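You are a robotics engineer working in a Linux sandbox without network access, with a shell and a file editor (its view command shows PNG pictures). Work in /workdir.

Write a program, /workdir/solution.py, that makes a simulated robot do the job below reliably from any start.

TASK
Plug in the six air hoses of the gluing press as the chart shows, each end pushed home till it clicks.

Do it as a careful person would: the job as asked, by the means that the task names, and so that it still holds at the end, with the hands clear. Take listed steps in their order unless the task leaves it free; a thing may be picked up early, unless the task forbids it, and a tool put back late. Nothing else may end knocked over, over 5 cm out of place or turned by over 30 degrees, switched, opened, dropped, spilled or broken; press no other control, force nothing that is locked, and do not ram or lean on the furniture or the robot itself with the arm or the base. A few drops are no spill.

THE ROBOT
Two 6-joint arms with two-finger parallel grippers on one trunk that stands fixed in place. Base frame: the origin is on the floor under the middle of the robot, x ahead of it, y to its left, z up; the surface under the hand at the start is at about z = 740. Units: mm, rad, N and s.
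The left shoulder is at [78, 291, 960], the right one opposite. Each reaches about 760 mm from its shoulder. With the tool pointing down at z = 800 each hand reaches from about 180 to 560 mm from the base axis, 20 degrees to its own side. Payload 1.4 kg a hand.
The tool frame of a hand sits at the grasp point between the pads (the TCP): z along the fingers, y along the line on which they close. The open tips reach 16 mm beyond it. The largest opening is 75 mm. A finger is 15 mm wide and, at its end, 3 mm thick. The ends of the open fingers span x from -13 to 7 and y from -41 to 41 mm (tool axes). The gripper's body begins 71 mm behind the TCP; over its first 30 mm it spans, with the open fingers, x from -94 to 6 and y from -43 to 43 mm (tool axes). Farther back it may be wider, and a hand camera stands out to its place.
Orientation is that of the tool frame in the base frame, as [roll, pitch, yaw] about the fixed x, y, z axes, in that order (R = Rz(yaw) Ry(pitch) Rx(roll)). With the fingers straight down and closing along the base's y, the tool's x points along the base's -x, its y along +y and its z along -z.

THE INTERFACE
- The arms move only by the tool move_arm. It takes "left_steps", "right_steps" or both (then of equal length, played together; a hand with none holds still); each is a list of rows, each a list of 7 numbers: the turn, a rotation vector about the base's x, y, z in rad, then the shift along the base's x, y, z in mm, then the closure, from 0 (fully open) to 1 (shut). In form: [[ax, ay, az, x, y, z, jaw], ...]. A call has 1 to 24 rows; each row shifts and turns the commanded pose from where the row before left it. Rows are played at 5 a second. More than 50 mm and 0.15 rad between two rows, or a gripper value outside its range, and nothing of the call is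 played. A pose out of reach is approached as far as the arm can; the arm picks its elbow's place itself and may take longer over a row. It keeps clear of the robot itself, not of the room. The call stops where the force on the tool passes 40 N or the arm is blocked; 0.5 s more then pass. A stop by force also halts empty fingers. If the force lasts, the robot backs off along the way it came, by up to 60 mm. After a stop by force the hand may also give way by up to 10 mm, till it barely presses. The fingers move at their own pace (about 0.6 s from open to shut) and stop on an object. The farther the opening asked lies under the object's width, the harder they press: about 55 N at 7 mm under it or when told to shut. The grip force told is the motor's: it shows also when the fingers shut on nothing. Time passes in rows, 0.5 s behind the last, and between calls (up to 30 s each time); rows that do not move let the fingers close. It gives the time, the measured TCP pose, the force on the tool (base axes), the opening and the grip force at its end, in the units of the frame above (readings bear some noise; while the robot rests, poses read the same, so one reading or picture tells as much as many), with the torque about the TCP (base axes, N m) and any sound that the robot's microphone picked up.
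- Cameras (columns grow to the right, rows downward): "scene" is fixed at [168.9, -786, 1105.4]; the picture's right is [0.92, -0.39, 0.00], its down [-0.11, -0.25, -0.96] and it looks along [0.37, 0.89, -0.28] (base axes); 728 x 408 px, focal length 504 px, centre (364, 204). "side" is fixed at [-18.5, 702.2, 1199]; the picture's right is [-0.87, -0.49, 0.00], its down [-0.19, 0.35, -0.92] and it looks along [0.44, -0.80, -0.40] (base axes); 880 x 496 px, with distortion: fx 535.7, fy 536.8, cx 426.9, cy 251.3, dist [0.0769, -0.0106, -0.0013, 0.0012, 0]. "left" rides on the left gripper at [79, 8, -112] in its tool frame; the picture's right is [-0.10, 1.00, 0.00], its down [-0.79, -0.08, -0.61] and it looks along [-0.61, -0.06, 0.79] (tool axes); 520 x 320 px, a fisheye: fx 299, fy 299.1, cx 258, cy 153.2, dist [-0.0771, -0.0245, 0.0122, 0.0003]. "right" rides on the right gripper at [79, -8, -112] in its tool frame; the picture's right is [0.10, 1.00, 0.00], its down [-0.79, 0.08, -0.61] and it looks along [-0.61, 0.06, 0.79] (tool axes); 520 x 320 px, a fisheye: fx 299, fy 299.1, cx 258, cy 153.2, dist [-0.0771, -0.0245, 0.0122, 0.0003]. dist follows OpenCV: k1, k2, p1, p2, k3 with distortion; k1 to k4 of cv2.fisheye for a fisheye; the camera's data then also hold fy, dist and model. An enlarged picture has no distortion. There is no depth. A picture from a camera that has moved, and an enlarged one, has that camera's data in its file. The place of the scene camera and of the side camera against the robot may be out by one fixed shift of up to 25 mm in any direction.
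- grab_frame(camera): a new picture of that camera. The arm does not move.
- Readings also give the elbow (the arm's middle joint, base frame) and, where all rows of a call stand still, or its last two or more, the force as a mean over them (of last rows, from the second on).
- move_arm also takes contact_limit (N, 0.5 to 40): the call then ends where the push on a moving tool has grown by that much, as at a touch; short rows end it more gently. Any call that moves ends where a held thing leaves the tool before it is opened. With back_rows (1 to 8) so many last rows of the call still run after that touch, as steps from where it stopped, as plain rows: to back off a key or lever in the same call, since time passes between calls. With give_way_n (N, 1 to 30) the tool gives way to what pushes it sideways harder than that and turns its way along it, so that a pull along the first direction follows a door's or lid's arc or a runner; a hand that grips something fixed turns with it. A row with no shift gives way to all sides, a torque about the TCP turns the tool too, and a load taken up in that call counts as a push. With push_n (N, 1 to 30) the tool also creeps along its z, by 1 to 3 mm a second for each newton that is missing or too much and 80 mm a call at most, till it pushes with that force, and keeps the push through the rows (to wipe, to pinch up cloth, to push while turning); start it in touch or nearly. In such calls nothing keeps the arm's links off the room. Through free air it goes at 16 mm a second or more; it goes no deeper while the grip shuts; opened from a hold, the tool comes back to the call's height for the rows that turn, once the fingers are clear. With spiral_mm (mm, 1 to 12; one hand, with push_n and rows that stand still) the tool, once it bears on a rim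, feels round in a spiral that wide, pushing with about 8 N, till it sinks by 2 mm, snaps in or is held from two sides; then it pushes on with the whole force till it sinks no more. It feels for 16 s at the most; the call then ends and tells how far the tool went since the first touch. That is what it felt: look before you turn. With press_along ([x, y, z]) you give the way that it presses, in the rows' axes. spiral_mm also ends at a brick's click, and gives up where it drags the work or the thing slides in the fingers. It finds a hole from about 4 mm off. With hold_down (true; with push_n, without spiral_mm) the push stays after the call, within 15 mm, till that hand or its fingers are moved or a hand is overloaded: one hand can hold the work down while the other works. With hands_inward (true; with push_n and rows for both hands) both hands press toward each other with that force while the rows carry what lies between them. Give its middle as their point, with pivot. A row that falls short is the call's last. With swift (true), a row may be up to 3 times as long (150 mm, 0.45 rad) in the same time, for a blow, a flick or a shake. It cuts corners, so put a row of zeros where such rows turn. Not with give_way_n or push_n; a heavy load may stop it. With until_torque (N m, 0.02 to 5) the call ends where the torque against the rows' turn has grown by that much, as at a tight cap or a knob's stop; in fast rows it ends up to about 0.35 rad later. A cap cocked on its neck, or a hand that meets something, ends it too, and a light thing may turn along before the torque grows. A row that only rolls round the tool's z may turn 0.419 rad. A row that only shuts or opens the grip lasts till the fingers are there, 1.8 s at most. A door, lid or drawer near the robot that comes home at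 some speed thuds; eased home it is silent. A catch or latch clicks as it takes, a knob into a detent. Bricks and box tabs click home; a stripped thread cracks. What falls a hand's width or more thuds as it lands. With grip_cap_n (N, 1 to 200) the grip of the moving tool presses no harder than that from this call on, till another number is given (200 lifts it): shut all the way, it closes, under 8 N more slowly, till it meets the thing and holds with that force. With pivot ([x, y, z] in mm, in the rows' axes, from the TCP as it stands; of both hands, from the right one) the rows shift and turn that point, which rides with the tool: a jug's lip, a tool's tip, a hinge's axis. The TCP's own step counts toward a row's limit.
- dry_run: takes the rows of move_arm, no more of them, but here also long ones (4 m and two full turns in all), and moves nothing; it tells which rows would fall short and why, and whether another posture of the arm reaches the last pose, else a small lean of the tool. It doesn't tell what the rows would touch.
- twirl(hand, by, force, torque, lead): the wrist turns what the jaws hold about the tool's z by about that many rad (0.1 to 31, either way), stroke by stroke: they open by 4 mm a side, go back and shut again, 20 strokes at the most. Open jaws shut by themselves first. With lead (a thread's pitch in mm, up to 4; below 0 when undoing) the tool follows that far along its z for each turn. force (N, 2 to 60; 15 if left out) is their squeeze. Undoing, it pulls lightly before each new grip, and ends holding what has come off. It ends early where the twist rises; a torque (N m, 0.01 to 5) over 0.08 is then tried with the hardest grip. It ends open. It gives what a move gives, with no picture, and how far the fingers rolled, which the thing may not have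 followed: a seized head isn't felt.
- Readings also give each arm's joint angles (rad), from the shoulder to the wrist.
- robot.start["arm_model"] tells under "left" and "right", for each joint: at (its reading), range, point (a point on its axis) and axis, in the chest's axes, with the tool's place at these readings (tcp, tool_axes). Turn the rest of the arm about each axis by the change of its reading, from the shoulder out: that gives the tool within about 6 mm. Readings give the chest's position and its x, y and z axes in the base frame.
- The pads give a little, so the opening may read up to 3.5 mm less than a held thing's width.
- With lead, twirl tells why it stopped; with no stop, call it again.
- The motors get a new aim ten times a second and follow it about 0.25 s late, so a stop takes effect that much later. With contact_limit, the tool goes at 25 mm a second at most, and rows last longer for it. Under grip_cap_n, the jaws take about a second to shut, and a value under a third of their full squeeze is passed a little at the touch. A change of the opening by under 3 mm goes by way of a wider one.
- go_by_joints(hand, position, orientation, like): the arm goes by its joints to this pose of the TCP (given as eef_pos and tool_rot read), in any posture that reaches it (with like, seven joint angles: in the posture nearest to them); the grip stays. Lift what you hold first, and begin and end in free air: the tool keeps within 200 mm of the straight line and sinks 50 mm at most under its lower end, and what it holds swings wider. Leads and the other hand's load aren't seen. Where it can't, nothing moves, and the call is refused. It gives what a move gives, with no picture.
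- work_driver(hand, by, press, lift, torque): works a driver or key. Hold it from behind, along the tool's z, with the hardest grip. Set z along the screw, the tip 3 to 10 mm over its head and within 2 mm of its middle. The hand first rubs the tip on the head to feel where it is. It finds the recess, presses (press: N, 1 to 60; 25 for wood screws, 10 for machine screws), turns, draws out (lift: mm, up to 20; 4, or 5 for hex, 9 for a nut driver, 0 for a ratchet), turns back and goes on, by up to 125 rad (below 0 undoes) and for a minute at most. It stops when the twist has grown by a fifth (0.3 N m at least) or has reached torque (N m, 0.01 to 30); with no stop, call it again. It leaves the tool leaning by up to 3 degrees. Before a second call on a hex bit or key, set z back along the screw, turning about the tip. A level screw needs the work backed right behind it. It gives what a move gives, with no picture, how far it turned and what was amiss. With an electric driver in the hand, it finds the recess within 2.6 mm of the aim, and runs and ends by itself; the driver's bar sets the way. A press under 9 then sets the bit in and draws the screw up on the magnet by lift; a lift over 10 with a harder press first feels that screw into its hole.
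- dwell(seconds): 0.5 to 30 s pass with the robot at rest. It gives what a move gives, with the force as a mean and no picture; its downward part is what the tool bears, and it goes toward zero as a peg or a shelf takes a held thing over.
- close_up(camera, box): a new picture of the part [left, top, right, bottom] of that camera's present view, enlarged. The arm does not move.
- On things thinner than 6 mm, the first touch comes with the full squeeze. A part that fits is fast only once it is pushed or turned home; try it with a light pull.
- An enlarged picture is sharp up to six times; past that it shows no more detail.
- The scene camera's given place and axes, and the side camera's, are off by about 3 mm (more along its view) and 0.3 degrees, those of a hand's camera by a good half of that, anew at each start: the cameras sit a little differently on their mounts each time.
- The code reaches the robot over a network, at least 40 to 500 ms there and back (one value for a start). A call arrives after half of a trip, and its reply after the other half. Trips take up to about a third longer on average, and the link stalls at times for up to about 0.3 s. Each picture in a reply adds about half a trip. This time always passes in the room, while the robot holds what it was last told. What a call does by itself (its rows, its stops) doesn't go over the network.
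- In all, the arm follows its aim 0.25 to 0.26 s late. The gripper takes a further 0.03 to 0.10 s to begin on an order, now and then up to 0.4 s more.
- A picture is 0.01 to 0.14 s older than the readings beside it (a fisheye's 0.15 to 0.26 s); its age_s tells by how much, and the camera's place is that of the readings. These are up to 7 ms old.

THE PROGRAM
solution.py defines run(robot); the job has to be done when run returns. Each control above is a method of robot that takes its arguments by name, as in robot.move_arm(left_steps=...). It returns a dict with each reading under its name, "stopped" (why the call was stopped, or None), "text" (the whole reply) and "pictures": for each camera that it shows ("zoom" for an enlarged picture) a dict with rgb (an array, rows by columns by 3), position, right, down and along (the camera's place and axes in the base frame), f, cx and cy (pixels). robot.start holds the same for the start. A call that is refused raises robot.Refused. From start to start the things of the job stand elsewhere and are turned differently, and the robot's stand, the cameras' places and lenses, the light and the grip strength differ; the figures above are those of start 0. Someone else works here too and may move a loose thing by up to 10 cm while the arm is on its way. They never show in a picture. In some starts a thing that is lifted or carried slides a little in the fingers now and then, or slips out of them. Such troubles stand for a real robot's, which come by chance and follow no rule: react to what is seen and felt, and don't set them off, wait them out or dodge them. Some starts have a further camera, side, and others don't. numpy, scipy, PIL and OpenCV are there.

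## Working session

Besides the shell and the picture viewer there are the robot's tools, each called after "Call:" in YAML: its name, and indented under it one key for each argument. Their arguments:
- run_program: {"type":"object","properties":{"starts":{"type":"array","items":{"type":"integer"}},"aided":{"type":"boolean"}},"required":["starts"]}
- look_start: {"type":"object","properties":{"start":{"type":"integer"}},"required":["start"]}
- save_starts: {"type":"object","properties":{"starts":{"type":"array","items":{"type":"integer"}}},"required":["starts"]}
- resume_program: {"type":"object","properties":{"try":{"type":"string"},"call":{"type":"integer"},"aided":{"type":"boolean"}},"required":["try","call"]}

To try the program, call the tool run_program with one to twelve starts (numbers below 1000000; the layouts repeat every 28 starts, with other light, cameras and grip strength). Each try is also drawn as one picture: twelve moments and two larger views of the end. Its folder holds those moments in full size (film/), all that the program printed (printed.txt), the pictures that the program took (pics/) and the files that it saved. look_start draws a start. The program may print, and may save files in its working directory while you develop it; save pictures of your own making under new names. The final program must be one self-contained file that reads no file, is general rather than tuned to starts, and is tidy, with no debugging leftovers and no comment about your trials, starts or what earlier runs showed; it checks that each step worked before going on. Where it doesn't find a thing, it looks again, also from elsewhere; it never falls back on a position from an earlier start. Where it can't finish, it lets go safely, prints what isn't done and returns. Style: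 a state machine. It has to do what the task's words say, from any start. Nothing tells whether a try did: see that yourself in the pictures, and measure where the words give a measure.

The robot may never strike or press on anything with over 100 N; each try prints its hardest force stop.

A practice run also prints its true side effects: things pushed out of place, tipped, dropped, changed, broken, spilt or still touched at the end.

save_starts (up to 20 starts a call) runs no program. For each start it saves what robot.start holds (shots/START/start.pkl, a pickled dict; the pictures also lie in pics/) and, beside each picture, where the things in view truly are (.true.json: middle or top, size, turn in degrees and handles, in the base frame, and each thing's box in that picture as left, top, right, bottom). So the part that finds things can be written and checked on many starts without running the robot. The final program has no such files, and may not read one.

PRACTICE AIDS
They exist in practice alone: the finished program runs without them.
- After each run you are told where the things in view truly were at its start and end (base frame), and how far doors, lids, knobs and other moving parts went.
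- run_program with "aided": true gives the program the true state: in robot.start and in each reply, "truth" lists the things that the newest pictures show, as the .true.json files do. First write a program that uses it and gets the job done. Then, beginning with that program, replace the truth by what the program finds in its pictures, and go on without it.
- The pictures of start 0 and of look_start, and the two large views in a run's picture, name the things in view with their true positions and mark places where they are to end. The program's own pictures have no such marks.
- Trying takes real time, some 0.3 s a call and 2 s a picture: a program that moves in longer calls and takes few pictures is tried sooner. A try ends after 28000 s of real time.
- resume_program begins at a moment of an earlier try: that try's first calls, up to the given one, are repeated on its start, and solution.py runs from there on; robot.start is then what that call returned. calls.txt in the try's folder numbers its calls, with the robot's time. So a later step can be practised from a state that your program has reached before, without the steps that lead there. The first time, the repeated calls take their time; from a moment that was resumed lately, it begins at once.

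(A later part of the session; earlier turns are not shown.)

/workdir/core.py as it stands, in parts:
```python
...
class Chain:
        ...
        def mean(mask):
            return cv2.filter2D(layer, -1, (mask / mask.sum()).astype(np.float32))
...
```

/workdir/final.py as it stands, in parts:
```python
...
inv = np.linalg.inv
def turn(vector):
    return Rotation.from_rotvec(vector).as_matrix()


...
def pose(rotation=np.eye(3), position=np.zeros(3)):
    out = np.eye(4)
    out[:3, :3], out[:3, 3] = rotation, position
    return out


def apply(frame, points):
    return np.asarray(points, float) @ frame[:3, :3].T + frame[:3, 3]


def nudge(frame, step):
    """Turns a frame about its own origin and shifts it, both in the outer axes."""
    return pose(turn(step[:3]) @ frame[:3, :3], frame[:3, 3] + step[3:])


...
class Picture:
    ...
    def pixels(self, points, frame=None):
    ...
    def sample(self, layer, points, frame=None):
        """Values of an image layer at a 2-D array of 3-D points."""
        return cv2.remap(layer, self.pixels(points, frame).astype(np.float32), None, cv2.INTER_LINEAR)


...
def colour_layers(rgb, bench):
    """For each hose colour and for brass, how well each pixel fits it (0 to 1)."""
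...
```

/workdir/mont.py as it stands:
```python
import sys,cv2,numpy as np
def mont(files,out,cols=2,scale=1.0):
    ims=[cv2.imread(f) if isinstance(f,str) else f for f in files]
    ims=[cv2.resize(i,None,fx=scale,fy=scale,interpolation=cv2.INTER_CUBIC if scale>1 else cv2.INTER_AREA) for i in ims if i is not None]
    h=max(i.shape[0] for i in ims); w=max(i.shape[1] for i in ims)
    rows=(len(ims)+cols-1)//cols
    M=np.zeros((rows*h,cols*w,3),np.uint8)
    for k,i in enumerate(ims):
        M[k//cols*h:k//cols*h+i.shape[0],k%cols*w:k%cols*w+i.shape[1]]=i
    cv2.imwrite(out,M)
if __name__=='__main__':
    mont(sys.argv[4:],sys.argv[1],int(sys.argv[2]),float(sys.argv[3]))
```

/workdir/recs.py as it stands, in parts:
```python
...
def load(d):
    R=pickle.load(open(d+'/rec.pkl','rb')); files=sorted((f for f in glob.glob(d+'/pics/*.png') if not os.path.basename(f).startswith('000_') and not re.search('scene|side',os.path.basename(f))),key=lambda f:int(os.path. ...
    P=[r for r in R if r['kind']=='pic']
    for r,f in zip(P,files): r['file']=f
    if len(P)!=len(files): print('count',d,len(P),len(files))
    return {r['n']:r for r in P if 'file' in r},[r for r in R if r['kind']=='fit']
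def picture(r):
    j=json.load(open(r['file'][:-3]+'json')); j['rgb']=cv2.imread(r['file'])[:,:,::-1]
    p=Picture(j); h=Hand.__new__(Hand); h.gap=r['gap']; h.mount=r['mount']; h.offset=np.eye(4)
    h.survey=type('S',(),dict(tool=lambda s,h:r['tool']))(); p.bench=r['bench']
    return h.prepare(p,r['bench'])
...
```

```bash
cd /workdir; cat recs.py t_rect.py t_plane.py; ls runs/023_start0 runs/023_start0/pics; cat mock.py
```

```text
import pickle,glob,json,re,os,cv2,numpy as np,importlib,sys
from final import *
from mont import mont
np.set_printoptions(precision=1,suppress=True,linewidth=200)
def load(d):
    R=pickle.load(open(d+'/rec.pkl','rb')); files=sorted((f for f in glob.glob(d+'/pics/*.png') if not os.path.basename(f).startswith('000_') and not re.search('scene|side',os.path.basename(f))),key=lambda f:int(os.path.basename(f).split('_')[0]))
    P=[r for r in R if r['kind']=='pic']
    for r,f in zip(P,files): r['file']=f
    if len(P)!=len(files): print('count',d,len(P),len(files))
    return {r['n']:r for r in P if 'file' in r},[r for r in R if r['kind']=='fit']
def picture(r):
    j=json.load(open(r['file'][:-3]+'json')); j['rgb']=cv2.imread(r['file'])[:,:,::-1]
    p=Picture(j); h=Hand.__new__(Hand); h.gap=r['gap']; h.mount=r['mount']; h.offset=np.eye(4)
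    h.survey=type('S',(),dict(tool=lambda s,h:r['tool']))(); p.bench=r['bench']
    return h.prepare(p,r['bench'])
def true_plugs(r,colour):
    out=[]
    for t in r['truth'] or []:
        if t['name']==colour+' hose plug':
            f=pose(turn(np.radians(t['yaw']+90)*Z)@turn(np.radians(90-t['tilt'])*Y),np.array(t['centre'])-[536,-10,740]); out.append(f@pose(position=8.5*X))
    return out
def tile(p,frame,size=200,half=30,text='',gain=1.3,draw=True):
    c=p.pixels(apply(frame,MIDDLE)); sc=p.focal[0]/np.linalg.norm(frame[:3,3]-p.frame[:3,3]); k=size/(2*half*sc)
    M=np.float32([[k,0,size/2-k*c[0]],[0,k,size/2-k*c[1]]])
    src=np.clip(p.rgb[:,:,::-1]*gain,0,255).astype(np.uint8)
    if k<.7: src=cv2.GaussianBlur(src,None,.4/k)
    im=cv2.warpAffine(src,M,(size,size),flags=cv2.INTER_CUBIC)
    if draw:
        for u in (p.pixels(apply(frame,plug_outline(frame,p.frame[:3,3])[0]))-c)*k+size/2: cv2.circle(im,(int(u[0]*16),int(u[1]*16)),10,(255,0,255),-1,cv2.LINE_AA,4)
    for i,t in enumerate(text.split('\n')): cv2.putText(im,t,(2,11+12*i),0,0.38,(0,255,255))
    return im
def view(r,scale=1,text=''):
    im=cv2.imread(r['file']); im=np.clip(im*min(2.,125/np.median(im)),0,255).astype(np.uint8)[::-1,::-1].copy()
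    cv2.putText(im,f"{r['n']} {r['state']} {r['port']} {text}",(2,14),0,.5,(0,255,255)); return cv2.resize(im,None,fx=scale,fy=scale,interpolation=cv2.INTER_AREA)
from recs import *
TILT=0.54
SHEET=pose(turn(TILT*Y),[205,-110,200])
def rect(p,step=1.):
    ys,zs=np.arange(380,-381,-step),np.arange(200,-181,-step)
    return p.sample(p.rgb,apply(SHEET,np.stack(np.broadcast_arrays(0.,ys,zs[:,None]),-1)))
ims=[]
for s in range(28):
    d=pickle.load(open(f'shots/{s}/start.pkl','rb')); p=Picture(d['pictures']['scene']); p.frame=pose(position=[-536,10,-740])@p.told
    im=rect(p)[:,:,::-1]; im=np.clip(im*150/np.median(im[im>0]),0,255).astype(np.uint8); im=cv2.resize(im,None,fx=.5,fy=.5,interpolation=cv2.INTER_AREA)
    cv2.line(im,(190,0),(190,190),(0,0,255)); cv2.line(im,(0,100),(380,100),(0,0,255)); cv2.putText(im,str(s),(2,14),0,.5,(0,255,255)); ims.append(im)
mont(ims,'tmp/a.png',4,1)
from recs import *
from scipy.optimize import least_squares
def ray(p,uv):
    v=np.r_[(np.array(uv)-p.centre)/p.focal,1]; return p.frame[:3,3],unit(p.frame[:3,:3]@v)
for d in ('runs/023_start0','runs/023_start5'):
    P,F=load(d); rays={}
    for n,r in P.items():
        if r['state']=='choose_hose' and r['zoom']:
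            p=picture(r); L=colour_layers(p.rgb,np.median(p.rgb.reshape(-1,3),0))
            for c in('blue','red','green','yellow'):
                k,lab,st,ce=cv2.connectedComponentsWithStats((L[c]>.5).astype(np.uint8))
                ok=[i for i in range(1,k) if st[i,2]>2.5*st[i,3] and st[i,4]>300]
                if ok:
                    i=max(ok,key=lambda i:st[i,4]); ys,xs=np.nonzero(lab==i)
                    for e,m in(('l',xs>=xs.max()-2),('r',xs<=xs.min()+2)): rays.setdefault(c+e,[]).append(ray(p,(xs[m].mean(),ys[m].mean())))
    for k,R in rays.items():
        A=sum(np.eye(3)-np.outer(v,v) for o,v in R); b=sum((np.eye(3)-np.outer(v,v))@o for o,v in R); x=np.linalg.solve(A,b)
        print(d[-2:],k,len(R),x,[round(np.linalg.norm(np.cross(x-o,v)),1) for o,v in R])
runs/023_start0:
calls.txt
film
film.png
log.txt
pics
printed.txt
rec.pkl
solution.py

runs/023_start0/pics:
000_left.json
000_left.png
000_right.json
000_right.png
000_scene.json
000_scene.png
000_side.json
000_side.png
005_left.json
005_left.png
009_left.json
009_left.png
014_right.json
014_right.png
018_right.json
018_right.png
022_right.json
022_right.png
023_zoom.json
023_zoom.png
026_right.json
026_right.png
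027_zoom.json
027_zoom.png
032_left.json
032_left.png
033_zoom.json
033_zoom.png
037_left.json
037_left.png
038_zoom.json
038_zoom.png
"Kinematic stand-in for the robot, to smoke-test the state machine."
import sys,os,pickle,numpy as np,copy
seed=int(sys.argv[1]) if len(sys.argv)>1 else 0; wild=float(sys.argv[2]) if len(sys.argv)>2 else 0
os.makedirs('/workdir/tmp/mock',exist_ok=True); os.chdir('/workdir/tmp/mock')
G={}; src=open('/workdir/final.py').read(); exec(compile(src,'/workdir/final.py','exec'),G); globals().update({k:v for k,v in G.items() if not k.startswith('__')})
rng=np.random.default_rng(seed)
W=Survey().press()
PL=[dict(c=c,f=lying(rng.uniform(-170,-40),y+d,rng.uniform(-.6,.6)+(rng.uniform(-3,3) if rng.random()<wild else 0)),port=None) for c,y in dict(yellow=300,blue=190,green=60,black=-50,red=-190,white=-290).items() for d in(-26,26)]
class R:
    class Refused(Exception): pass
    def __init__(s):
        s.start=pickle.load(open('/workdir/shots/0/start.pkl','rb')); s.st=dict(s.start); s.t=0; s.held={}; s.high=False
        s.h={n:Hand(s,n,Survey()) for n in('left','right')}
    def move_arm(s,contact_limit=None,**kw):
        (k,rows),=kw.items(); n=k[:-6]; h=s.h[n]; f=h.told; assert 1<=len(rows)<=24; st=s.st=dict(s.st,stopped=None,pictures={}); st.pop('heard',None)
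        for r in rows:
            assert np.linalg.norm(r[:3])<=.15 and np.linalg.norm(r[3:6])<=50 and 0<=r[6]<=1,r
            f=nudge(f,np.array(r[:6])); q,ok=h.chain.solve(f@inv(h.slack),h.angles); h.angles=q
            if not ok: print('unreachable',n,G['_S']['state'],G['_S']['n'],'h%.0f'%np.degrees(heading_of(f)),np.round(q,1))
            T=h.tool
            if h.overlap(T)>16: print('body',n,G['_S']['state'],G['_S']['n'],round(h.overlap(T)))
            if contact_limit and r[5]<0 and apply(T,FINGER)[:,2].min()<0: st['stopped']='touch'; break
            if n in s.held:
                p,rel=s.held[n]; p['f']=T@rel; s.high=s.high or T[2,3]>480
                if s.g>10 and p['f'][0,3]>-2 and not p['port']: p['port']=min(PORTS,key=lambda k:abs(PORTS[k]-p['f'][1,3])); st['heard']='snap'
        gap=75*(1-r[6]); T=h.tool
        if gap<10 and n not in s.held:
            for p in PL:
                for a,g in[(-18,14.4),(-2,15)]+[(-a,3) for a in range(45,260,5)]:
                    if n not in s.held and np.linalg.norm(apply(p['f'],a*X)-apply(T,[0,0,10]))<8 and rng.random()>wild/3: s.held[n]=(p,inv(T)@p['f']); s.g=g; p['port']=None
        if n in s.held and (gap>s.g or rng.random()<wild/20):
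            p,_=s.held.pop(n); p['f']=at_port(p['port'],-1.5) if p['port'] else lying(min(p['f'][0,3],-25),p['f'][1,3],heading_of(p['f']))
            if s.high:
                for k,q in enumerate(q for q in PL if q['c']==p['c']): q['f']=lying(-130-k*rng.uniform(0,130),70*k-35,rng.uniform(-.3,.3))
            s.high=False
        a=np.zeros(7); a[Chain.USED]=h.angles; s.t+=.2*len(rows)+.9
        st.update({n+'_eef_pos':f[:3,3],n+'_tool_rot':Rotation.from_matrix(f[:3,:3]).as_euler('xyz'),n+'_joint angles':a,n+'_finger_gap':s.g if n in s.held else gap,'time_s':s.t}); h.take(st)
        return st
    def dwell(s,seconds): return s.st
    def grab_frame(s,camera): return dict(s.st,pictures={camera:s.start['pictures'].get(camera)})
    def close_up(s,camera,box):
        assert 0<=box[0]<box[2]<=520 and 0<=box[1]<box[3]<=320,box
        return dict(s.st,pictures={'zoom':dict(s.start['pictures'][camera],model=None)})
G['sight_press']=lambda *a:(np.zeros(6),np.eye(6)*1e-3)
G['bench_colour']=lambda p:np.array([120.,120,120])
G['find_plugs']=lambda p,c,*a,**k:[q['f'] for q in PL if q['c']==c and not q['port'] and p.inside(p.pixels(q['f'][:3,3]),40)]
def _fit(p,c,f,*a,**k):
    q=min((q for q in PL if q['c']==c),key=lambda q:apart(q['f'],f)); ok=apart(q['f'],f)<12
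    return Fit(q['f'] if ok else f,*(np.array([1.5,.7,.6,.5,.05])*ok))
G['fit_plug']=_fit
G['clutter']=lambda *a:{h:100*(rng.random()<wild)*rng.random() for h in (SLEEVE_HOLD,NUT_HOLD)}
G['find_hoses']=lambda p,c,**k:[(f if f[0,0]>0 else f@pose(turn(np.pi*Z)),.8) for q in PL if q['c']==c and not q['port'] for a in range(50,250,10) for f in [ahead(q['f'],-a)] if p.inside(p.pixels(f[:3,3]),15) and -330<f[0,3]<-40]
exec(open('/workdir/src/z_dev.py').read(),G)
if os.environ.get('X'): exec(open('/workdir/'+os.environ['X']).read(),G)
r=R(); G['run'](r); print('t',round(r.t),[(p['c'],p['port']) for p in PL if COLOUR_AT.get(p['port'])!=p['c']])
```

View /workdir/start0/pics/000_scene.png

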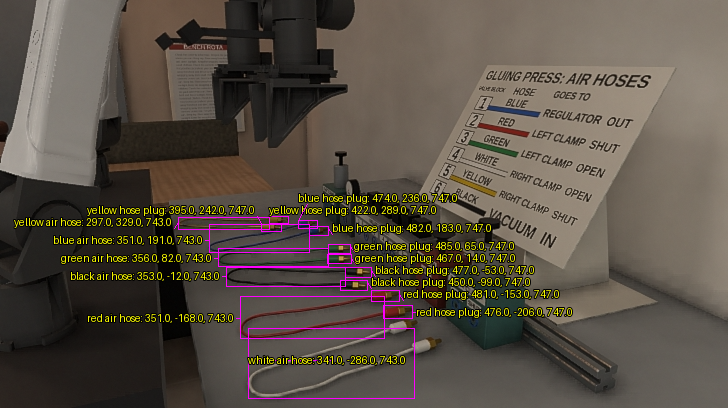

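```bash
cd /workdir; cat src/b_plug.py
```

```text
# ---------------------------------------------------------------- finding plugs and hoses

# A plug in its own frame: x along it, 0 at the nut's front. Sections from the hose to the stem's tip.
STEM, NUT, SLEEVE, CONE = 12.0, -8.0, -25.0, -29.0
RADIUS, STEM_RADIUS, NECK_RADIUS, HOSE_RADIUS = 7.0, 3.0, 3.3, 2.3
MIDDLE = -14 * X
# The fingers can take a plug by its sleeve, its nut or its hose: where, how wide they open, and the gap they shut to.
Hold = namedtuple("Hold", "part along opening thinnest thickest")
SLEEVE_HOLD, NUT_HOLD = Hold("sleeve", -18.0, 24.0, 10.5, 17.0), Hold("nut", -2.0, 26.0, 11.0, 18.0)
HOSE_HOLD = Hold("hose", 0.0, 16.0, 0.8, 4.8)
TIP_TO_TIP = 525.0
MAP_STEP = 1.5
MAP_X, MAP_Y = np.arange(-340.0, 1, MAP_STEP), np.arange(-500.0, 501, MAP_STEP)
Fit = namedtuple("Fit", "frame score sleeve brass outline beside")


def ramp(value, low, high):
    return np.clip((value - low) / (high - low), 0, 1)


def bench_colour(picture):
    """The bench's colour in a picture: the white balance and the exposure."""
    grid = np.stack(np.broadcast_arrays(np.arange(-300.0, -15, 6), np.arange(-450.0, 451, 6)[:, None], 0.0), -1)
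    seen = picture.sample(picture.rgb, grid)[picture.inside(picture.pixels(grid), 6)]
    if len(seen) < 50:
        seen = picture.rgb.reshape(-1, 3)
    return np.median(seen[seen.mean(1) >= 0.7 * np.percentile(seen.mean(1), 75)], axis=0) + 0.1


def colour_layers(rgb, bench):
    """For each hose colour and for brass, how well each pixel fits it (0 to 1)."""
    red, green, blue = np.moveaxis(np.log(rgb / bench + 0.08), -1, 0)
    low, high = np.minimum(np.minimum(red, green), blue), np.maximum(np.maximum(red, green), blue)
    grey = ramp(high - low, 0.45, 0.25)
    warm, reddish = green - blue, red - green
    golden = ramp(np.minimum(warm, 1.6 * warm - reddish), 0.15, 0.5) * ramp(reddish, -0.15, 0.0)
    layers = {"blue": ramp(np.minimum(blue - red - 0.2, 2 * (blue - green)), 0.15, 0.55),
              "red": ramp(reddish - 1.2 * np.abs(warm), 0.15, 0.5),
              "green": ramp(np.minimum(-reddish, 1.5 * warm), 0.15, 0.5),
              "yellow": golden, "brass": golden,
              "white": ramp(low, 0.17, 0.42) * grey,
              "black": ramp(high, -0.3, -0.65) * grey}
    return {name: layer.astype(np.float32) for name, layer in layers.items()}


def in_plug(points):
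    """Whether points of the plug's frame lie inside it or the start of its hose."""
    x, y, z = np.moveaxis(points, -1, 0)
    round_part = np.interp(x, [CONE - 8, CONE - .01, CONE, SLEEVE, 0, .01, STEM],
                           [HOSE_RADIUS, HOSE_RADIUS, NECK_RADIUS, RADIUS, RADIUS, STEM_RADIUS, STEM_RADIUS], 0, 0)
    flats = np.maximum(np.abs(z), 0.5 * np.abs(z) + 0.866 * np.abs(y))
    return np.where((x > NUT) & (x < 0), flats < RADIUS - 0.1, np.hypot(y, z) < round_part - 0.1)


def ring(x, radius, angles):
    return np.stack(np.broadcast_arrays(x, radius * np.cos(angles), radius * np.sin(angles)), -1).reshape(-1, 3)


def plug_outline(frame, camera):
    """What shows of a plug to a camera: edge points, their directions, and points on its sleeve, its brass and
    round it, all in the plug's frame."""
    eye = apply(inv(frame), camera)

    def shows(points, start=0.25):
        steps = np.arange(start, 45, 0.5)[:, None, None]
        return ~in_plug(points + steps * unit(eye - points)).any(0) & (apply(frame, points)[:, 0] < HOME_X + 1)

    edges, ways = [], []
    around = np.linspace(0, 2 * np.pi, 36, endpoint=False)
    for x, radius, angles in ((SLEEVE, RADIUS, around), (NUT, RADIUS, around), (STEM, STEM_RADIUS, around[::3])):
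        edges.append(ring(x, radius, angles))
        ways.append(ring(0, 1, angles + np.pi / 2))
    facing = np.arctan2(eye[2], eye[1])
    for radius, xs in ((RADIUS, np.arange(SLEEVE + 1, NUT, 1.5)), (STEM_RADIUS, np.arange(1, STEM, 1.5))):
        limb = np.arccos(min(radius / np.hypot(eye[1], eye[2]), 1))
        edges.append(ring(xs[:, None], radius, facing + np.array([limb, -limb])))
        ways.append(np.tile(X, (len(edges[-1]), 1)))
    corners = ring(0, RADIUS / 0.866, np.arange(7) * np.pi / 3)
    for a, b in zip(corners[:-1], corners[1:]):
        edges.append(a + np.linspace(0.1, 0.9, 6)[:, None] * (b - a))
        ways.append(np.tile(unit(b - a), (6, 1)))
        edges.append(a + np.linspace(NUT + 1, -1, 3)[:, None] * X)
        ways.append(np.tile(X, (3, 1)))
    edges, ways = np.concatenate(edges), np.concatenate(ways)
    sleeve = np.r_[ring(np.arange(SLEEVE + 1, NUT, 2.0)[:, None], RADIUS, around[::2]),
                   ring(CONE + 1.5, 4.8, around[::2]), ring(CONE + 3, 6.2, around[::2])]
    flats = np.concatenate([corners[:-1] + t * np.diff(corners, axis=0) for t in (0.25, 0.5, 0.75)])
    brass = np.r_[(flats + np.arange(NUT + 1, 0, 1.5)[:, None, None] * X).reshape(-1, 3),
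                  ring(np.arange(2, STEM, 2.0)[:, None], STEM_RADIUS, around[::4])]
    halo = np.r_[ring(np.arange(SLEEVE - 1, 2, 3.0)[:, None], RADIUS + 2.5, around[::2]),
                 ring(np.arange(4, STEM + 3, 2.0)[:, None], STEM_RADIUS + 2.5, around[::3]),
                 ring(np.arange(STEM + 3, STEM + 9, 1.5)[:, None], 0.5, around[::9]), ring(CONE - 3, 6.0, around[::2])]
    visible = shows(edges)
    return (edges[visible], ways[visible], sleeve[shows(sleeve)], brass[shows(brass)], halo[shows(halo, -45)])


def fit_plug(picture, colour, frame, spread, rounds=(1.2, 0.8, 0.8, 0.5, 0.5, 0.35, 0.35)):
    """Fits the plug's model to a picture, near `frame`. `spread` is the expected error of turn and shift
    in the plug's axes. Each round draws poses, scores them, and narrows the search to the best."""
    random = np.random.default_rng(0)
    centre = picture.pixels(frame[:3, 3])
    scale = picture.scale_at(frame[:3, 3])
    corner = np.maximum(centre - 55 * scale, 0).astype(int)
    window = np.s_[corner[1]:int(centre[1] + 55 * scale), corner[0]:int(centre[0] + 55 * scale)]
    nothing = Fit(frame, 0, 0, 0, 0, 0)
    if not picture.inside(centre, -10 * scale):
        return nothing
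    shade = np.log(picture.rgb[window] + 20)
    paint = np.dstack([picture.layers[colour][window], picture.layers["brass"][window]])
    spread = np.asarray(spread, float)
    mean, root = np.zeros(6), np.eye(6)
    middle = pose(position=MIDDLE)

    def frames_of(draws):
        steps = draws * spread
        frames = np.tile(np.eye(4), (len(steps), 1, 1))
        frames[:, :3, :3], frames[:, :3, 3] = turn(steps[:, :3]), steps[:, 3:]
        return frame @ middle @ frames @ inv(middle)

    for blur in rounds:
        best = frames_of(mean[None])[0]
        parts = edges, ways, sleeve, brass, halo = plug_outline(best, picture.frame[:3, 3])
        if not all(map(len, parts)):
            return nothing
        sigma = max(blur * scale, 0.6)
        soft, soft_paint = cv2.GaussianBlur(shade, None, sigma), cv2.GaussianBlur(paint, None, sigma)
        dx, dy = (cv2.Sobel(soft, -1, *order, scale=sigma / 8) for order in ((1, 0), (0, 1)))
        tensor = np.dstack([(dx * dx).sum(2), (dx * dy).sum(2), (dy * dy).sum(2)])
        way = picture.pixels(apply(best, edges + ways)) - picture.pixels(apply(best, edges))
        length = np.linalg.norm(way, axis=1)
        a, b = unit(way).T
        draws = mean + np.r_[np.zeros((1, 6)), random.standard_normal((300, 6))] @ root.T
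        frames = frames_of(draws)

        def read(layer, points):
            placed = points @ frames[:, :3, :3].transpose(0, 2, 1) + frames[:, None, :3, 3]
            return cv2.remap(layer, (picture.pixels(placed) - corner).astype(np.float32), None, cv2.INTER_LINEAR)

        across = np.sqrt(np.maximum((read(tensor, edges) * np.c_[b * b, -2 * a * b, a * a]).sum(2), 0))
        outline = (across / (across + 0.15)) @ length / length.sum()
        on_sleeve, on_brass = read(soft_paint, sleeve)[..., 0].mean(1), read(soft_paint, brass)[..., 1].mean(1)
        beside = read(soft_paint, halo).max(2).mean(1)
        score = 2 * outline + 0.5 * (on_sleeve + on_brass - beside) - 0.004 * (draws ** 2).sum(1)
        elite = draws[np.argsort(-score)[:24]]
        mean, root = elite[:12].mean(0), np.linalg.cholesky(1.5 * np.cov(elite.T) + 1e-4 * np.eye(6))
    top = score.argmax()
    return Fit(frames_of(mean[None])[0], score[top], on_sleeve[top], on_brass[top], outline[top], beside[top])


def best_fit(picture, colour, frames, spread):
    return max((fit_plug(picture, colour, frame, spread) for frame in frames), key=lambda fit: fit.score)


def fit_either_way(picture, colour, frame, spread):
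    """A yellow sleeve looks like brass, so such a plug is tried end for end too."""
    turned = [frame @ pose(turn(np.pi * Z), -27 * X)] if colour == "yellow" else []
    return best_fit(picture, colour, [frame] + turned, spread)


def convincing(fit, least=1.05):
    """Whether a fit has found a plug."""
    return fit.outline > 0.33 and fit.sleeve > 0.15 and fit.brass > 0.2 and fit.score > least


def discoloured(picture, colour, plug):
    """Whether a plug's sleeve shows more of another plain colour than of the one expected."""
    points = apply(plug, plug_outline(plug, picture.frame[:3, 3])[2])[None]
    own, *others = (picture.sample(picture.layers[name], points).mean() for name in (colour, "blue", "green", "red"))
    return max(others) > own


def at_port(port, x, aside=0.0, rise=0.0):
    """A plug on a port's axis, with its nut's front at `x`."""
    return pose(position=[x, PORTS[port] + aside, PORT_Z + rise])


def lying(x, y, heading, pitch=0.0):
    """A plug on the bench; a bent hose may tip it on its nose, and another hose may prop its nose up."""
    return pose(turn(heading * Z) @ turn(-pitch * Y), [x, y, RADIUS - SLEEVE * np.sin(max(pitch, 0))])


def fit_lying(picture, colour, plug):
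    """Fits a plug that lies on the bench, level or not."""
    level, *pitched = (lying(*plug[:2, 3], heading_of(plug), pitch) for pitch in (0, -0.33, -0.17, 0.17))
    flat = fit_plug(picture, colour, level, [0, 0, .05, 2.5, 2.5, 0])
    tipped = best_fit(picture, colour, pitched, [.25, .04, .08, 4, 3, 1])
    if tipped.score < flat.score + 0.12:
        return flat
    axis = tipped.frame[:3, 0]
    unrolled = lying(0, 0, np.arctan2(axis[1], axis[0]), np.arcsin(axis[2]))
    return tipped._replace(frame=pose(unrolled[:3, :3], tipped.frame[:3, 3]))


def fit_plugged(picture, colour, port):
    """Fits a plug that sits in a port; the labels in the picture tell how far the port's face is."""
    sighting = sight_press(picture, 9 * WOBBLE)
    if sighting:
        picture.frame = nudge(picture.frame, sighting[0])
    return best_fit(picture, colour, [at_port(port, x) for x in (-2, -8)], [.25, .01, .01, 2, .7, .5])


def heading_of(frame):
    """Which way a plug or a tool faces, seen from above."""
    return np.arctan2(-frame[0, 1], frame[1, 1])


def top_view(picture, layer, height):
    """A layer of a picture as a map of the bench; what the fingers hide counts as empty."""
    return picture.sample(layer * picture.free, np.stack(np.broadcast_arrays(MAP_X, MAP_Y[:, None], height), -1))


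def map_axes(heading):
    """For the cells round the middle of a small map, how far they lie along a heading and beside it."""
    dy, dx = np.mgrid[-16:17, -16:17] * MAP_STEP
    return dx * np.cos(heading) + dy * np.sin(heading), np.abs(dy * np.cos(heading) - dx * np.sin(heading))


def find_plugs(picture, colour):
    """The frames of the plugs of one colour that lie on the bench, best first."""
    paint, brass = (top_view(picture, picture.layers[name], 12.0) for name in (colour, "brass"))
    headings = np.linspace(-np.pi, np.pi, 24, endpoint=False)
    scores = []
    for along, aside in map(map_axes, headings):
        along -= 10
        flanks = (along > SLEEVE) & (along < 8) & (np.abs(aside - 12) < 2)
        scores.append(np.minimum(mean_over(paint, (along > SLEEVE + 1) & (along < NUT - 1) & (aside < 4.5)),
                                 mean_over(brass, (along > NUT + 1) & (along < -1) & (aside < 4.5)))
                      + 0.2 * mean_over(brass, (along > 0) & (along < 8) & (aside < 2))
                      - 0.3 * mean_over(np.maximum(paint, brass), flanks))
    best, heading = np.max(scores, axis=0), headings[np.argmax(scores, axis=0)]
    rows, columns = np.nonzero((best == cv2.dilate(best, np.ones((11, 11)))) & (best > 0.28))
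    fits = []
    for k in np.argsort(-best[rows, columns])[:5]:
        row, column = rows[k], columns[k]
        frame = lying(MAP_X[column], MAP_Y[row], heading[row, column]) @ pose(position=10 * X)
        if frame[0, 3] < -2:
            fits.append(fit_either_way(picture, colour, frame, [0, 0, 0.25, 3.5, 2.5, 0]))
    found = []
    for fit in sorted(fits, key=lambda fit: -fit.score):
        whole = picture.sample(picture.free, apply(fit.frame, [[CONE * X, NUT * X, STEM / 2 * X]])).min() > 0.5
        new = all(apart(fit.frame, other) > 12 for other in found)
        if whole and new and fit.frame[0, 3] < -4 and min(fit.sleeve, fit.brass) > 0.25:
            found.append(fit.frame)
    return found


def apart(plug, other):
    """The distance between the middles of two plugs."""
    return np.linalg.norm(apply(plug, MIDDLE) - apply(other, MIDDLE))


def clutter(picture, colour, plug):
    """For the holds on a plug, the area (mm2) of other hoses or plugs that lie where the fingers would go.
    Beside the plug, black and white count only at a sharp edge, as shadows and patches of light have none."""
    scale, layers = picture.scale_at(plug[:3, 3]), picture.layers

    def covered(*parts):
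        mask = np.zeros_like(picture.free)
        for sections in parts:
            points = np.concatenate([ring(x, radius, np.arange(12) * np.pi / 6) for x, radius in sections])
            cv2.fillConvexPoly(mask, cv2.convexHull(picture.pixels(apply(plug, points)).round().astype(np.int32)), 1)
        return mask

    def grown(mask, by):
        return cv2.dilate(mask, cv2.getStructuringElement(cv2.MORPH_ELLIPSE, (int(2 * by * scale) | 1,) * 2))

    body = covered(((CONE + 1, 3), (SLEEVE, 6), (-1, 6)))
    own = covered(((CONE - 1, 5), (SLEEVE - 1, 8.5), (1.5, 9.5)), ((0, 5), (STEM + 2, 5)),
                  ((CONE, 4.5), (CONE - 35, 9)))
    shade = cv2.GaussianBlur(np.log(picture.rgb.mean(2) + 10), None, 0.3 * scale)
    sharp = grown((1 - grown(own, 1.3)) * ramp(np.hypot(*np.gradient(shade)) * scale, 0.2, 0.3), 4)
    foreign = 0
    for name, layer in layers.items():
        counts = (1 - own) * (sharp if name in ("black", "white") else 1)
        foreign = np.maximum(foreign, layer * (counts if name in (colour, "yellow", "brass") else counts + body))
    foreign = ramp(foreign, 0.35, 0.65) * (1 - grown(1 - picture.free, 3))
    areas = {}
    for hold in (SLEEVE_HOLD, NUT_HOLD):
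        x, y = np.meshgrid(hold.along + np.arange(-12, 9), np.arange(-hold.opening / 2 - 2, hold.opening / 2 + 2.1))
        areas[hold] = max(picture.sample(foreign, apply(plug, np.dstack([x, y, 0 * x + z]))).sum() for z in (-3, 8))
    return areas


def thing_maps(picture, height):
    """For each colour, a map of what lies on the bench, without broad patches of light or shade."""
    return {name: cv2.morphologyEx(top_view(picture, layer, height), cv2.MORPH_TOPHAT, np.ones((17, 17)))
            for name, layer in picture.layers.items()}


def unseen(picture):
    """A map of what the picture doesn't show of the bench."""
    return 1 - top_view(picture, np.ones_like(picture.free), HOSE_RADIUS)


def find_hoses(picture, colour, choosy=True):
    """The best places on a hose of one colour with room for the fingers, or else all places where it shows:
    (frame facing the press, how well it shows)."""
    wariness, margin = (1.0, 0.0) if choosy else (0.15, 0.05)
    maps = thing_maps(picture, HOSE_RADIUS)
    anything = np.max(list(maps.values()), axis=0)
    paint, foreign = maps[colour], ramp(anything - maps[colour], 0.35, 0.65)
    taken = np.maximum(ramp(anything, 0.35, 0.65), unseen(picture))
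    headings = np.linspace(-np.pi / 2, np.pi / 2, 24, endpoint=False)
    scores = [mean_over(paint, (np.abs(along) < 11) & (aside < 1.6))
              - 8 * wariness * mean_over(taken, (np.abs(along) < 13) & (aside > 5.5) & (aside < 14))
              - 4 * wariness * mean_over(foreign, (np.abs(along) < 13) & (aside < 5.5))
              for along, aside in map(map_axes, headings)]
    best, heading = np.max(scores, axis=0), headings[np.argmax(scores, axis=0)]
    peaks = (best >= cv2.dilate(best, np.ones((5, 5))) - margin) & (best > 0.35) & (MAP_X < -40)
    return [(lying(MAP_X[column], MAP_Y[row], heading[row, column]), best[row, column])
            for row, column in np.argwhere(peaks)]


def pointing(place, way):
    """A place on a hose, facing along the hose in the sense that is nearer to a direction."""
    return place if place[:3, 0] @ way > 0 else place @ pose(turn(np.pi * Z))


def hose_near(picture, colour, frame):
    """The place on a hose that is nearest to an expected one, or None. One that lies on others may be well aside."""
    places = [pointing(place, frame[:3, 0]) for place, _ in find_hoses(picture, colour, choosy=False)]
    places = [place for place in places if place[:3, 0] @ frame[:3, 0] > 0.75
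              and np.all(np.abs(apply(inv(frame), place[:3, 3])[:2]) < [22, 45])]
    return min(places, key=lambda place: between(place, frame), default=None)


def free_spots(picture, near, side):
    """Places to lay a plug down, on one side of the bench or in its middle, the clearest and nearest first."""
    taken = np.max(list(thing_maps(picture, 5.0).values()), axis=0) + 0.05 * unseen(picture)
    dy, dx = np.mgrid[-45:46, -45:46] * MAP_STEP
    weight = np.exp(-((dx + 16) / 28) ** 4 - (dy / 22) ** 4)
    cost = (2000 * mean_over(taken, weight) + np.hypot(0.7 * (MAP_X - near[0]), MAP_Y[:, None] - near[1]))[::6, ::6]
    cost[(MAP_X[::6] > -80) | (MAP_X[::6] < -162) | (side * MAP_Y[::6, None] < -60)] = np.inf
    rows, columns = np.unravel_index(np.argsort(cost, axis=None)[:40:8], cost.shape)
    return np.c_[MAP_X[6 * columns], MAP_Y[6 * rows]]
```

```bash
cd /workdir; cat > t_ch0.py <<'E'
from recs import *
ims=[]
for d in ('runs/023_start0','runs/023_start5'):
    P,F=load(d)
    for n,r in P.items():
        if r['state']=='choose_hose':
            im=cv2.imread(r['file']); 
            if not r['zoom']: im=cv2.copyMakeBorder(im,0,200,0,0,0)
            cv2.putText(im,f"{d[-1]} {n} {r['hand']}",(2,510),0,.6,(0,255,255)); ims.append(im)
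mont(ims,'tmp/a.png',4,0.8)
E
python3 t_ch0.py; cat mont.py; python3 -c "
import PIL; from PIL import ImageFont; print(PIL.__version__); f=ImageFont.load_default(20); print(type(f), getattr(f,'getname',lambda:0)())"; fc-list | head
```

```text
import sys,cv2,numpy as np
def mont(files,out,cols=2,scale=1.0):
    ims=[cv2.imread(f) if isinstance(f,str) else f for f in files]
    ims=[cv2.resize(i,None,fx=scale,fy=scale,interpolation=cv2.INTER_CUBIC if scale>1 else cv2.INTER_AREA) for i in ims if i is not None]
    h=max(i.shape[0] for i in ims); w=max(i.shape[1] for i in ims)
    rows=(len(ims)+cols-1)//cols
    M=np.zeros((rows*h,cols*w,3),np.uint8)
    for k,i in enumerate(ims):
        M[k//cols*h:k//cols*h+i.shape[0],k%cols*w:k%cols*w+i.shape[1]]=i
    cv2.imwrite(out,M)
if __name__=='__main__':
    mont(sys.argv[4:],sys.argv[1],int(sys.argv[2]),float(sys.argv[3]))
12.3.0
<class 'PIL.ImageFont.FreeTypeFont'> ('Aileron', 'Regular')bash: fc-list: command not found
```

View /workdir/tmp/a.png

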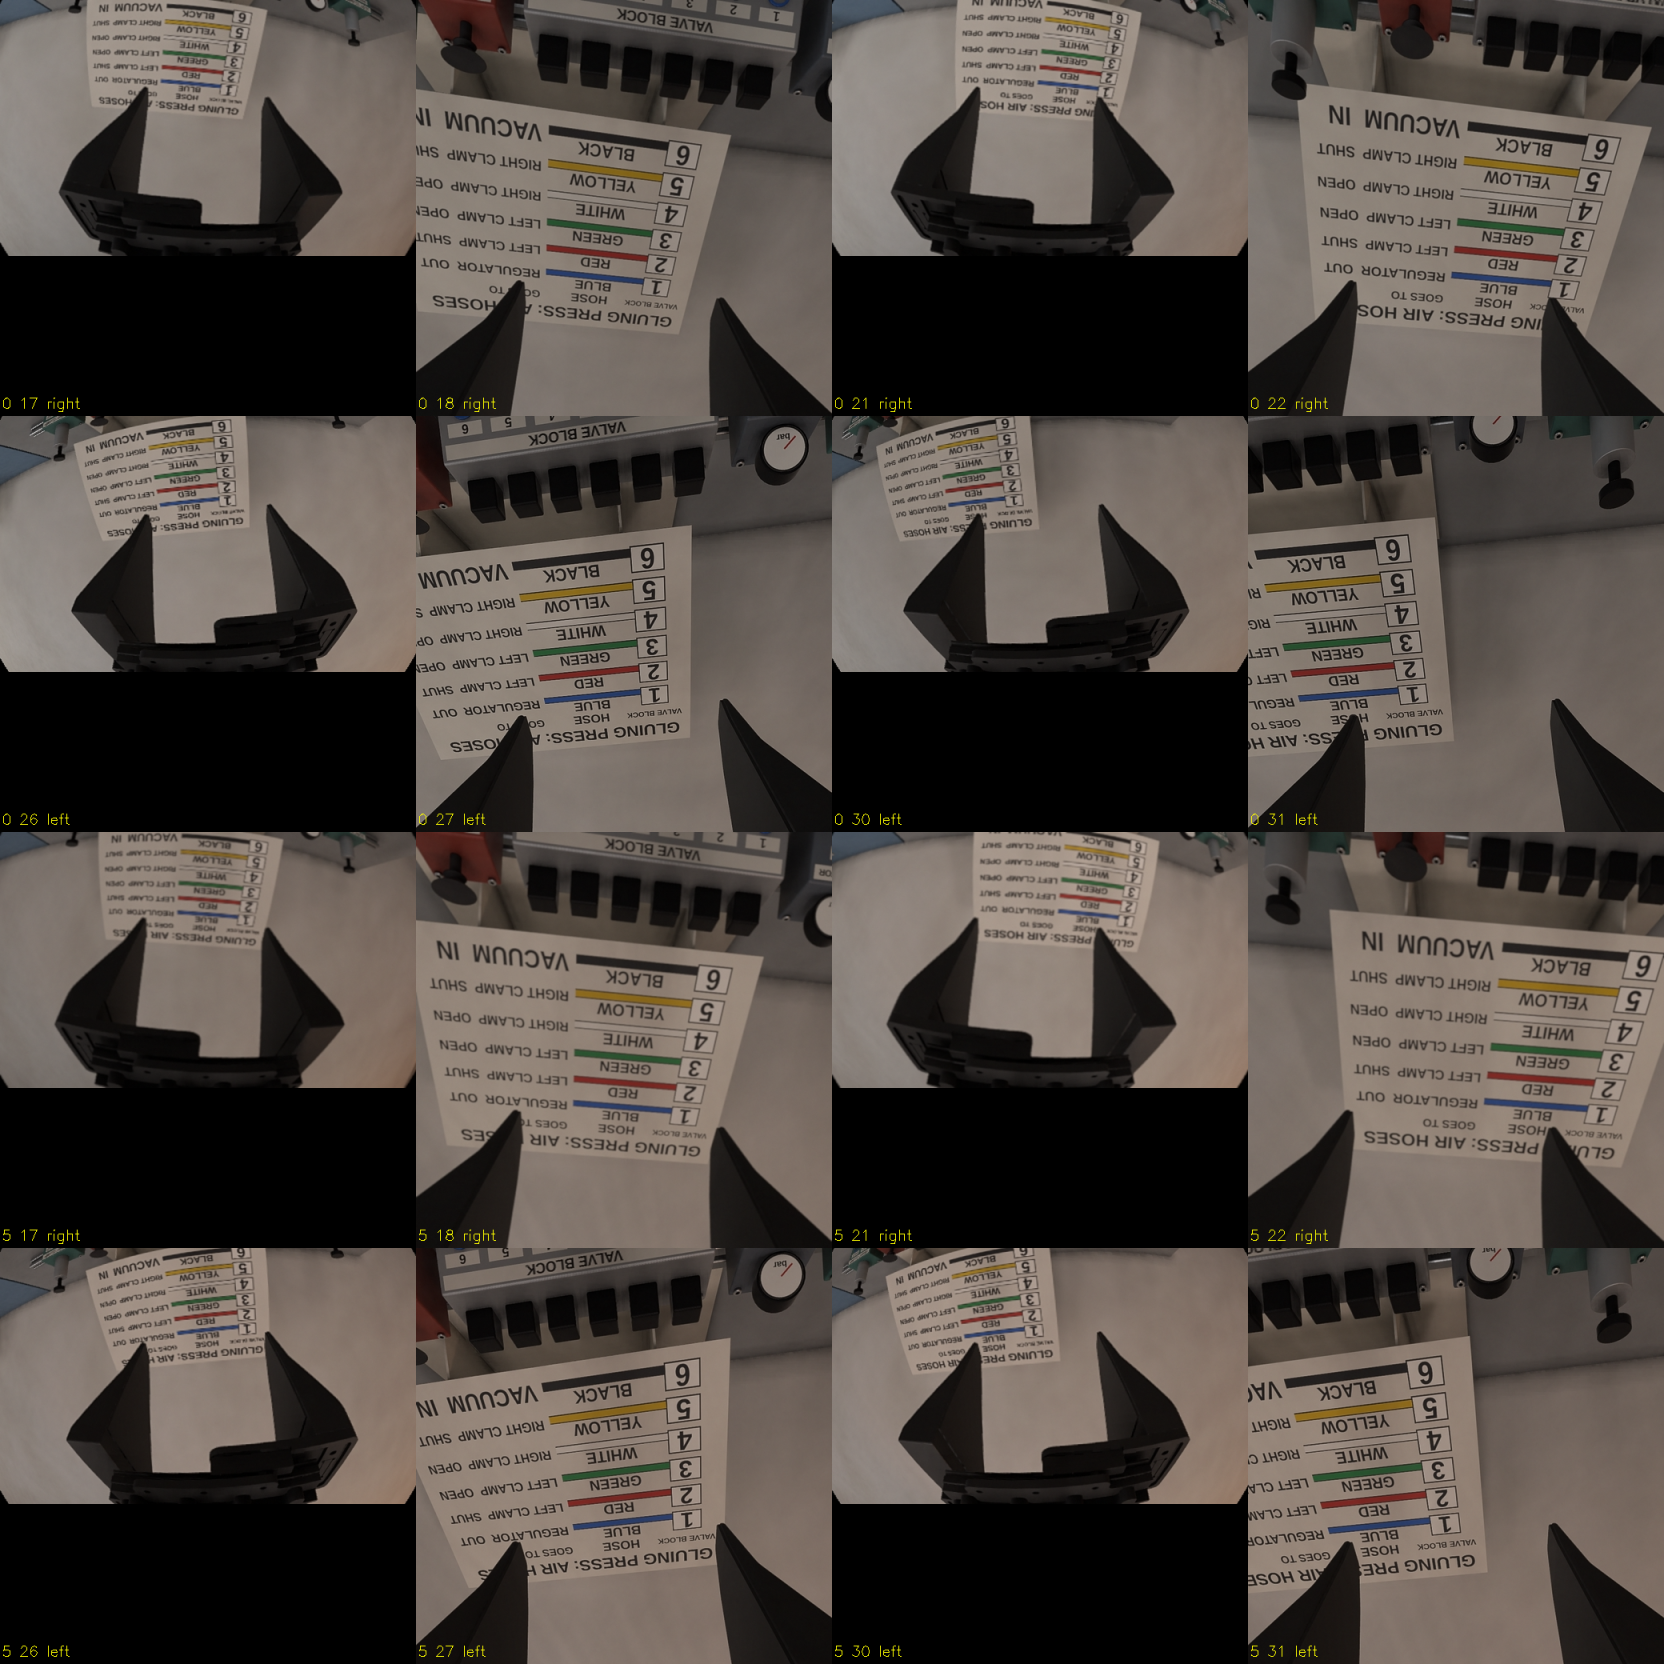

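```bash
cd /workdir; cat > t_ch1.py <<'E'
from recs import *
CHART_STAND = pose(turn(0.54 * Y), [205, 0, 200])
ROW_PITCH, BAR_LENGTH = 38.5, 145.0
def flat_view(picture, frame, ys, zs):
    grid = apply(frame, np.stack(np.broadcast_arrays(0.0, ys, zs[:, None]), -1))
    rgb = picture.sample(picture.rgb, grid)
    return grid, rgb, cv2.morphologyEx(cv2.GaussianBlur(rgb,None,1), cv2.MORPH_CLOSE, np.ones((27, 27))) + 1
def find_bars(picture):
    grid, rgb, paper = flat_view(picture, CHART_STAND, np.arange(450.0, -450, -1), np.arange(250.0, -250, -1))
    layers, bars = colour_layers(rgb, paper), []
    for colour in ("blue", "green", "red", "yellow"):
        count, labels, stats, _ = cv2.connectedComponentsWithStats((layers[colour] > 0.4).astype(np.uint8))
        for k, (left, _, length, _, area) in enumerate(stats):
            if abs(length / BAR_LENGTH - 1) < 0.25 and 4 < area / length < 18:
                rows, columns = np.nonzero(labels == k)
                ends = np.array([left, left + length - 1])
                bars.append(grid[np.polyval(np.polyfit(columns, rows, 1), ends).round().astype(int), ends])
    return np.array(bars)
def fit_chart(picture,bars):
    heights = apply(inv(CHART_STAND), bars)[..., 2].mean(1)
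    rows = np.round((heights.max() - heights) / ROW_PITCH)
    model = np.stack(np.broadcast_arrays(0.0, [BAR_LENGTH, 0], -ROW_PITCH * rows[:, None]), -1)
    start = pose(CHART_STAND[:3, :3], bars[heights.argmax(), 1])
    fit = least_squares(lambda s: np.r_[(picture.pixels(apply(nudge(start, s), model)) - picture.pixels(bars)).ravel(), s/[.1,.1,.1,40,40,40]], np.zeros(6), x_scale=[.01]*3+[1]*3)
    print(rows,np.degrees(fit.x[:3]),fit.x[3:],np.abs(fit.fun[:-6]).max())
    return nudge(start,fit.x),rows
if __name__=='__main__':
  ims=[]
  for d in ('runs/023_start0','runs/023_start5'):
    P,F=load(d)
    for n,r in P.items():
        if r['state']=='choose_hose':
            p=picture(r); b=find_bars(p); print(d,n,r['zoom'],len(b), b.mean((0,1)) if len(b) else '')
            if r['zoom'] and len(b)>2:
                f,rows=fit_chart(p,b)
                g,rgb,paper=flat_view(p,f,np.arange(220.,-260,-1),np.arange(100.,-240,-1))
                im=np.clip(rgb/paper*230,0,255).astype(np.uint8)[:,:,::-1].copy()
                for k in range(6): cv2.line(im,(0,int(100+38.5*k)),(30,int(100+38.5*k)),(0,0,255));cv2.line(im,(450,int(100+38.5*k)),(480,int(100+38.5*k)),(0,0,255))
                ims.append(im)
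  mont(ims,'tmp/a.png',3,1.2)
E
python3 t_ch1.py
```

```text
runs/023_start0 17 False 4 [213.5 -39.8 214.3]
runs/023_start0 18 True 4 [213.7 -39.  214.5]
[0. 2. 1. 4.] [ 0.8  3.8 -1.2] [-3.8  1.1  0.2] 0.965007837596005
runs/023_start0 21 False 4 [213.5 -40.9 214.2]
runs/023_start0 22 True 4 [213.8 -40.  214.7]
[0. 2. 1. 4.] [1.  3.2 0.9] [ 4.3  0.7 -1.4] 1.0685893145985688
runs/023_start0 26 False 4 [212.5 -38.4 212.4]
runs/023_start0 27 True 4 [212.6 -38.1 212.8]
[0. 2. 1. 4.] [-0.4  3.6 -2.9] [-6.3  2.4  0.1] 0.9475481212600414
runs/023_start0 30 False 4 [212.1 -39.9 211.9]
runs/023_start0 31 True 4 [212.3 -39.9 212.1]
[0. 2. 1. 4.] [-0.9  2.6 -4.9] [-1.7  1.2  0.9] 1.1764339881572425
runs/023_start5 17 False 4 [208.5   1.4 205.9]
runs/023_start5 18 True 4 [208.8   1.8 206.3]
[0. 2. 1. 4.] [-0.3  3.9  1.9] [-5.8  0.6  0.4] 1.0996787160944734
runs/023_start5 21 False 4 [207.7   1.4 204.5]
runs/023_start5 22 True 4 [208.    2.2 204.9]
[0. 2. 1. 4.] [0.3 3.5 4.2] [ 1.1  0.7 -0.7] 1.3324253233583931
runs/023_start5 26 False 4 [209.6   8.  207.6]
runs/023_start5 27 True 4 [209.8   8.5 208. ]
[0. 2. 1. 4.] [-1.1  3.4  0.4] [-15.    3.4   1.2] 0.9348821623190702
runs/023_start5 30 False 4 [209.    6.  206.8]
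runs/023_start5 31 True 4 [209.2   6.8 207.1]
[0. 2. 1. 4.] [-1.4  2.7 -1.4] [-8.7  3.5  2.1] 1.3266019308479713
```

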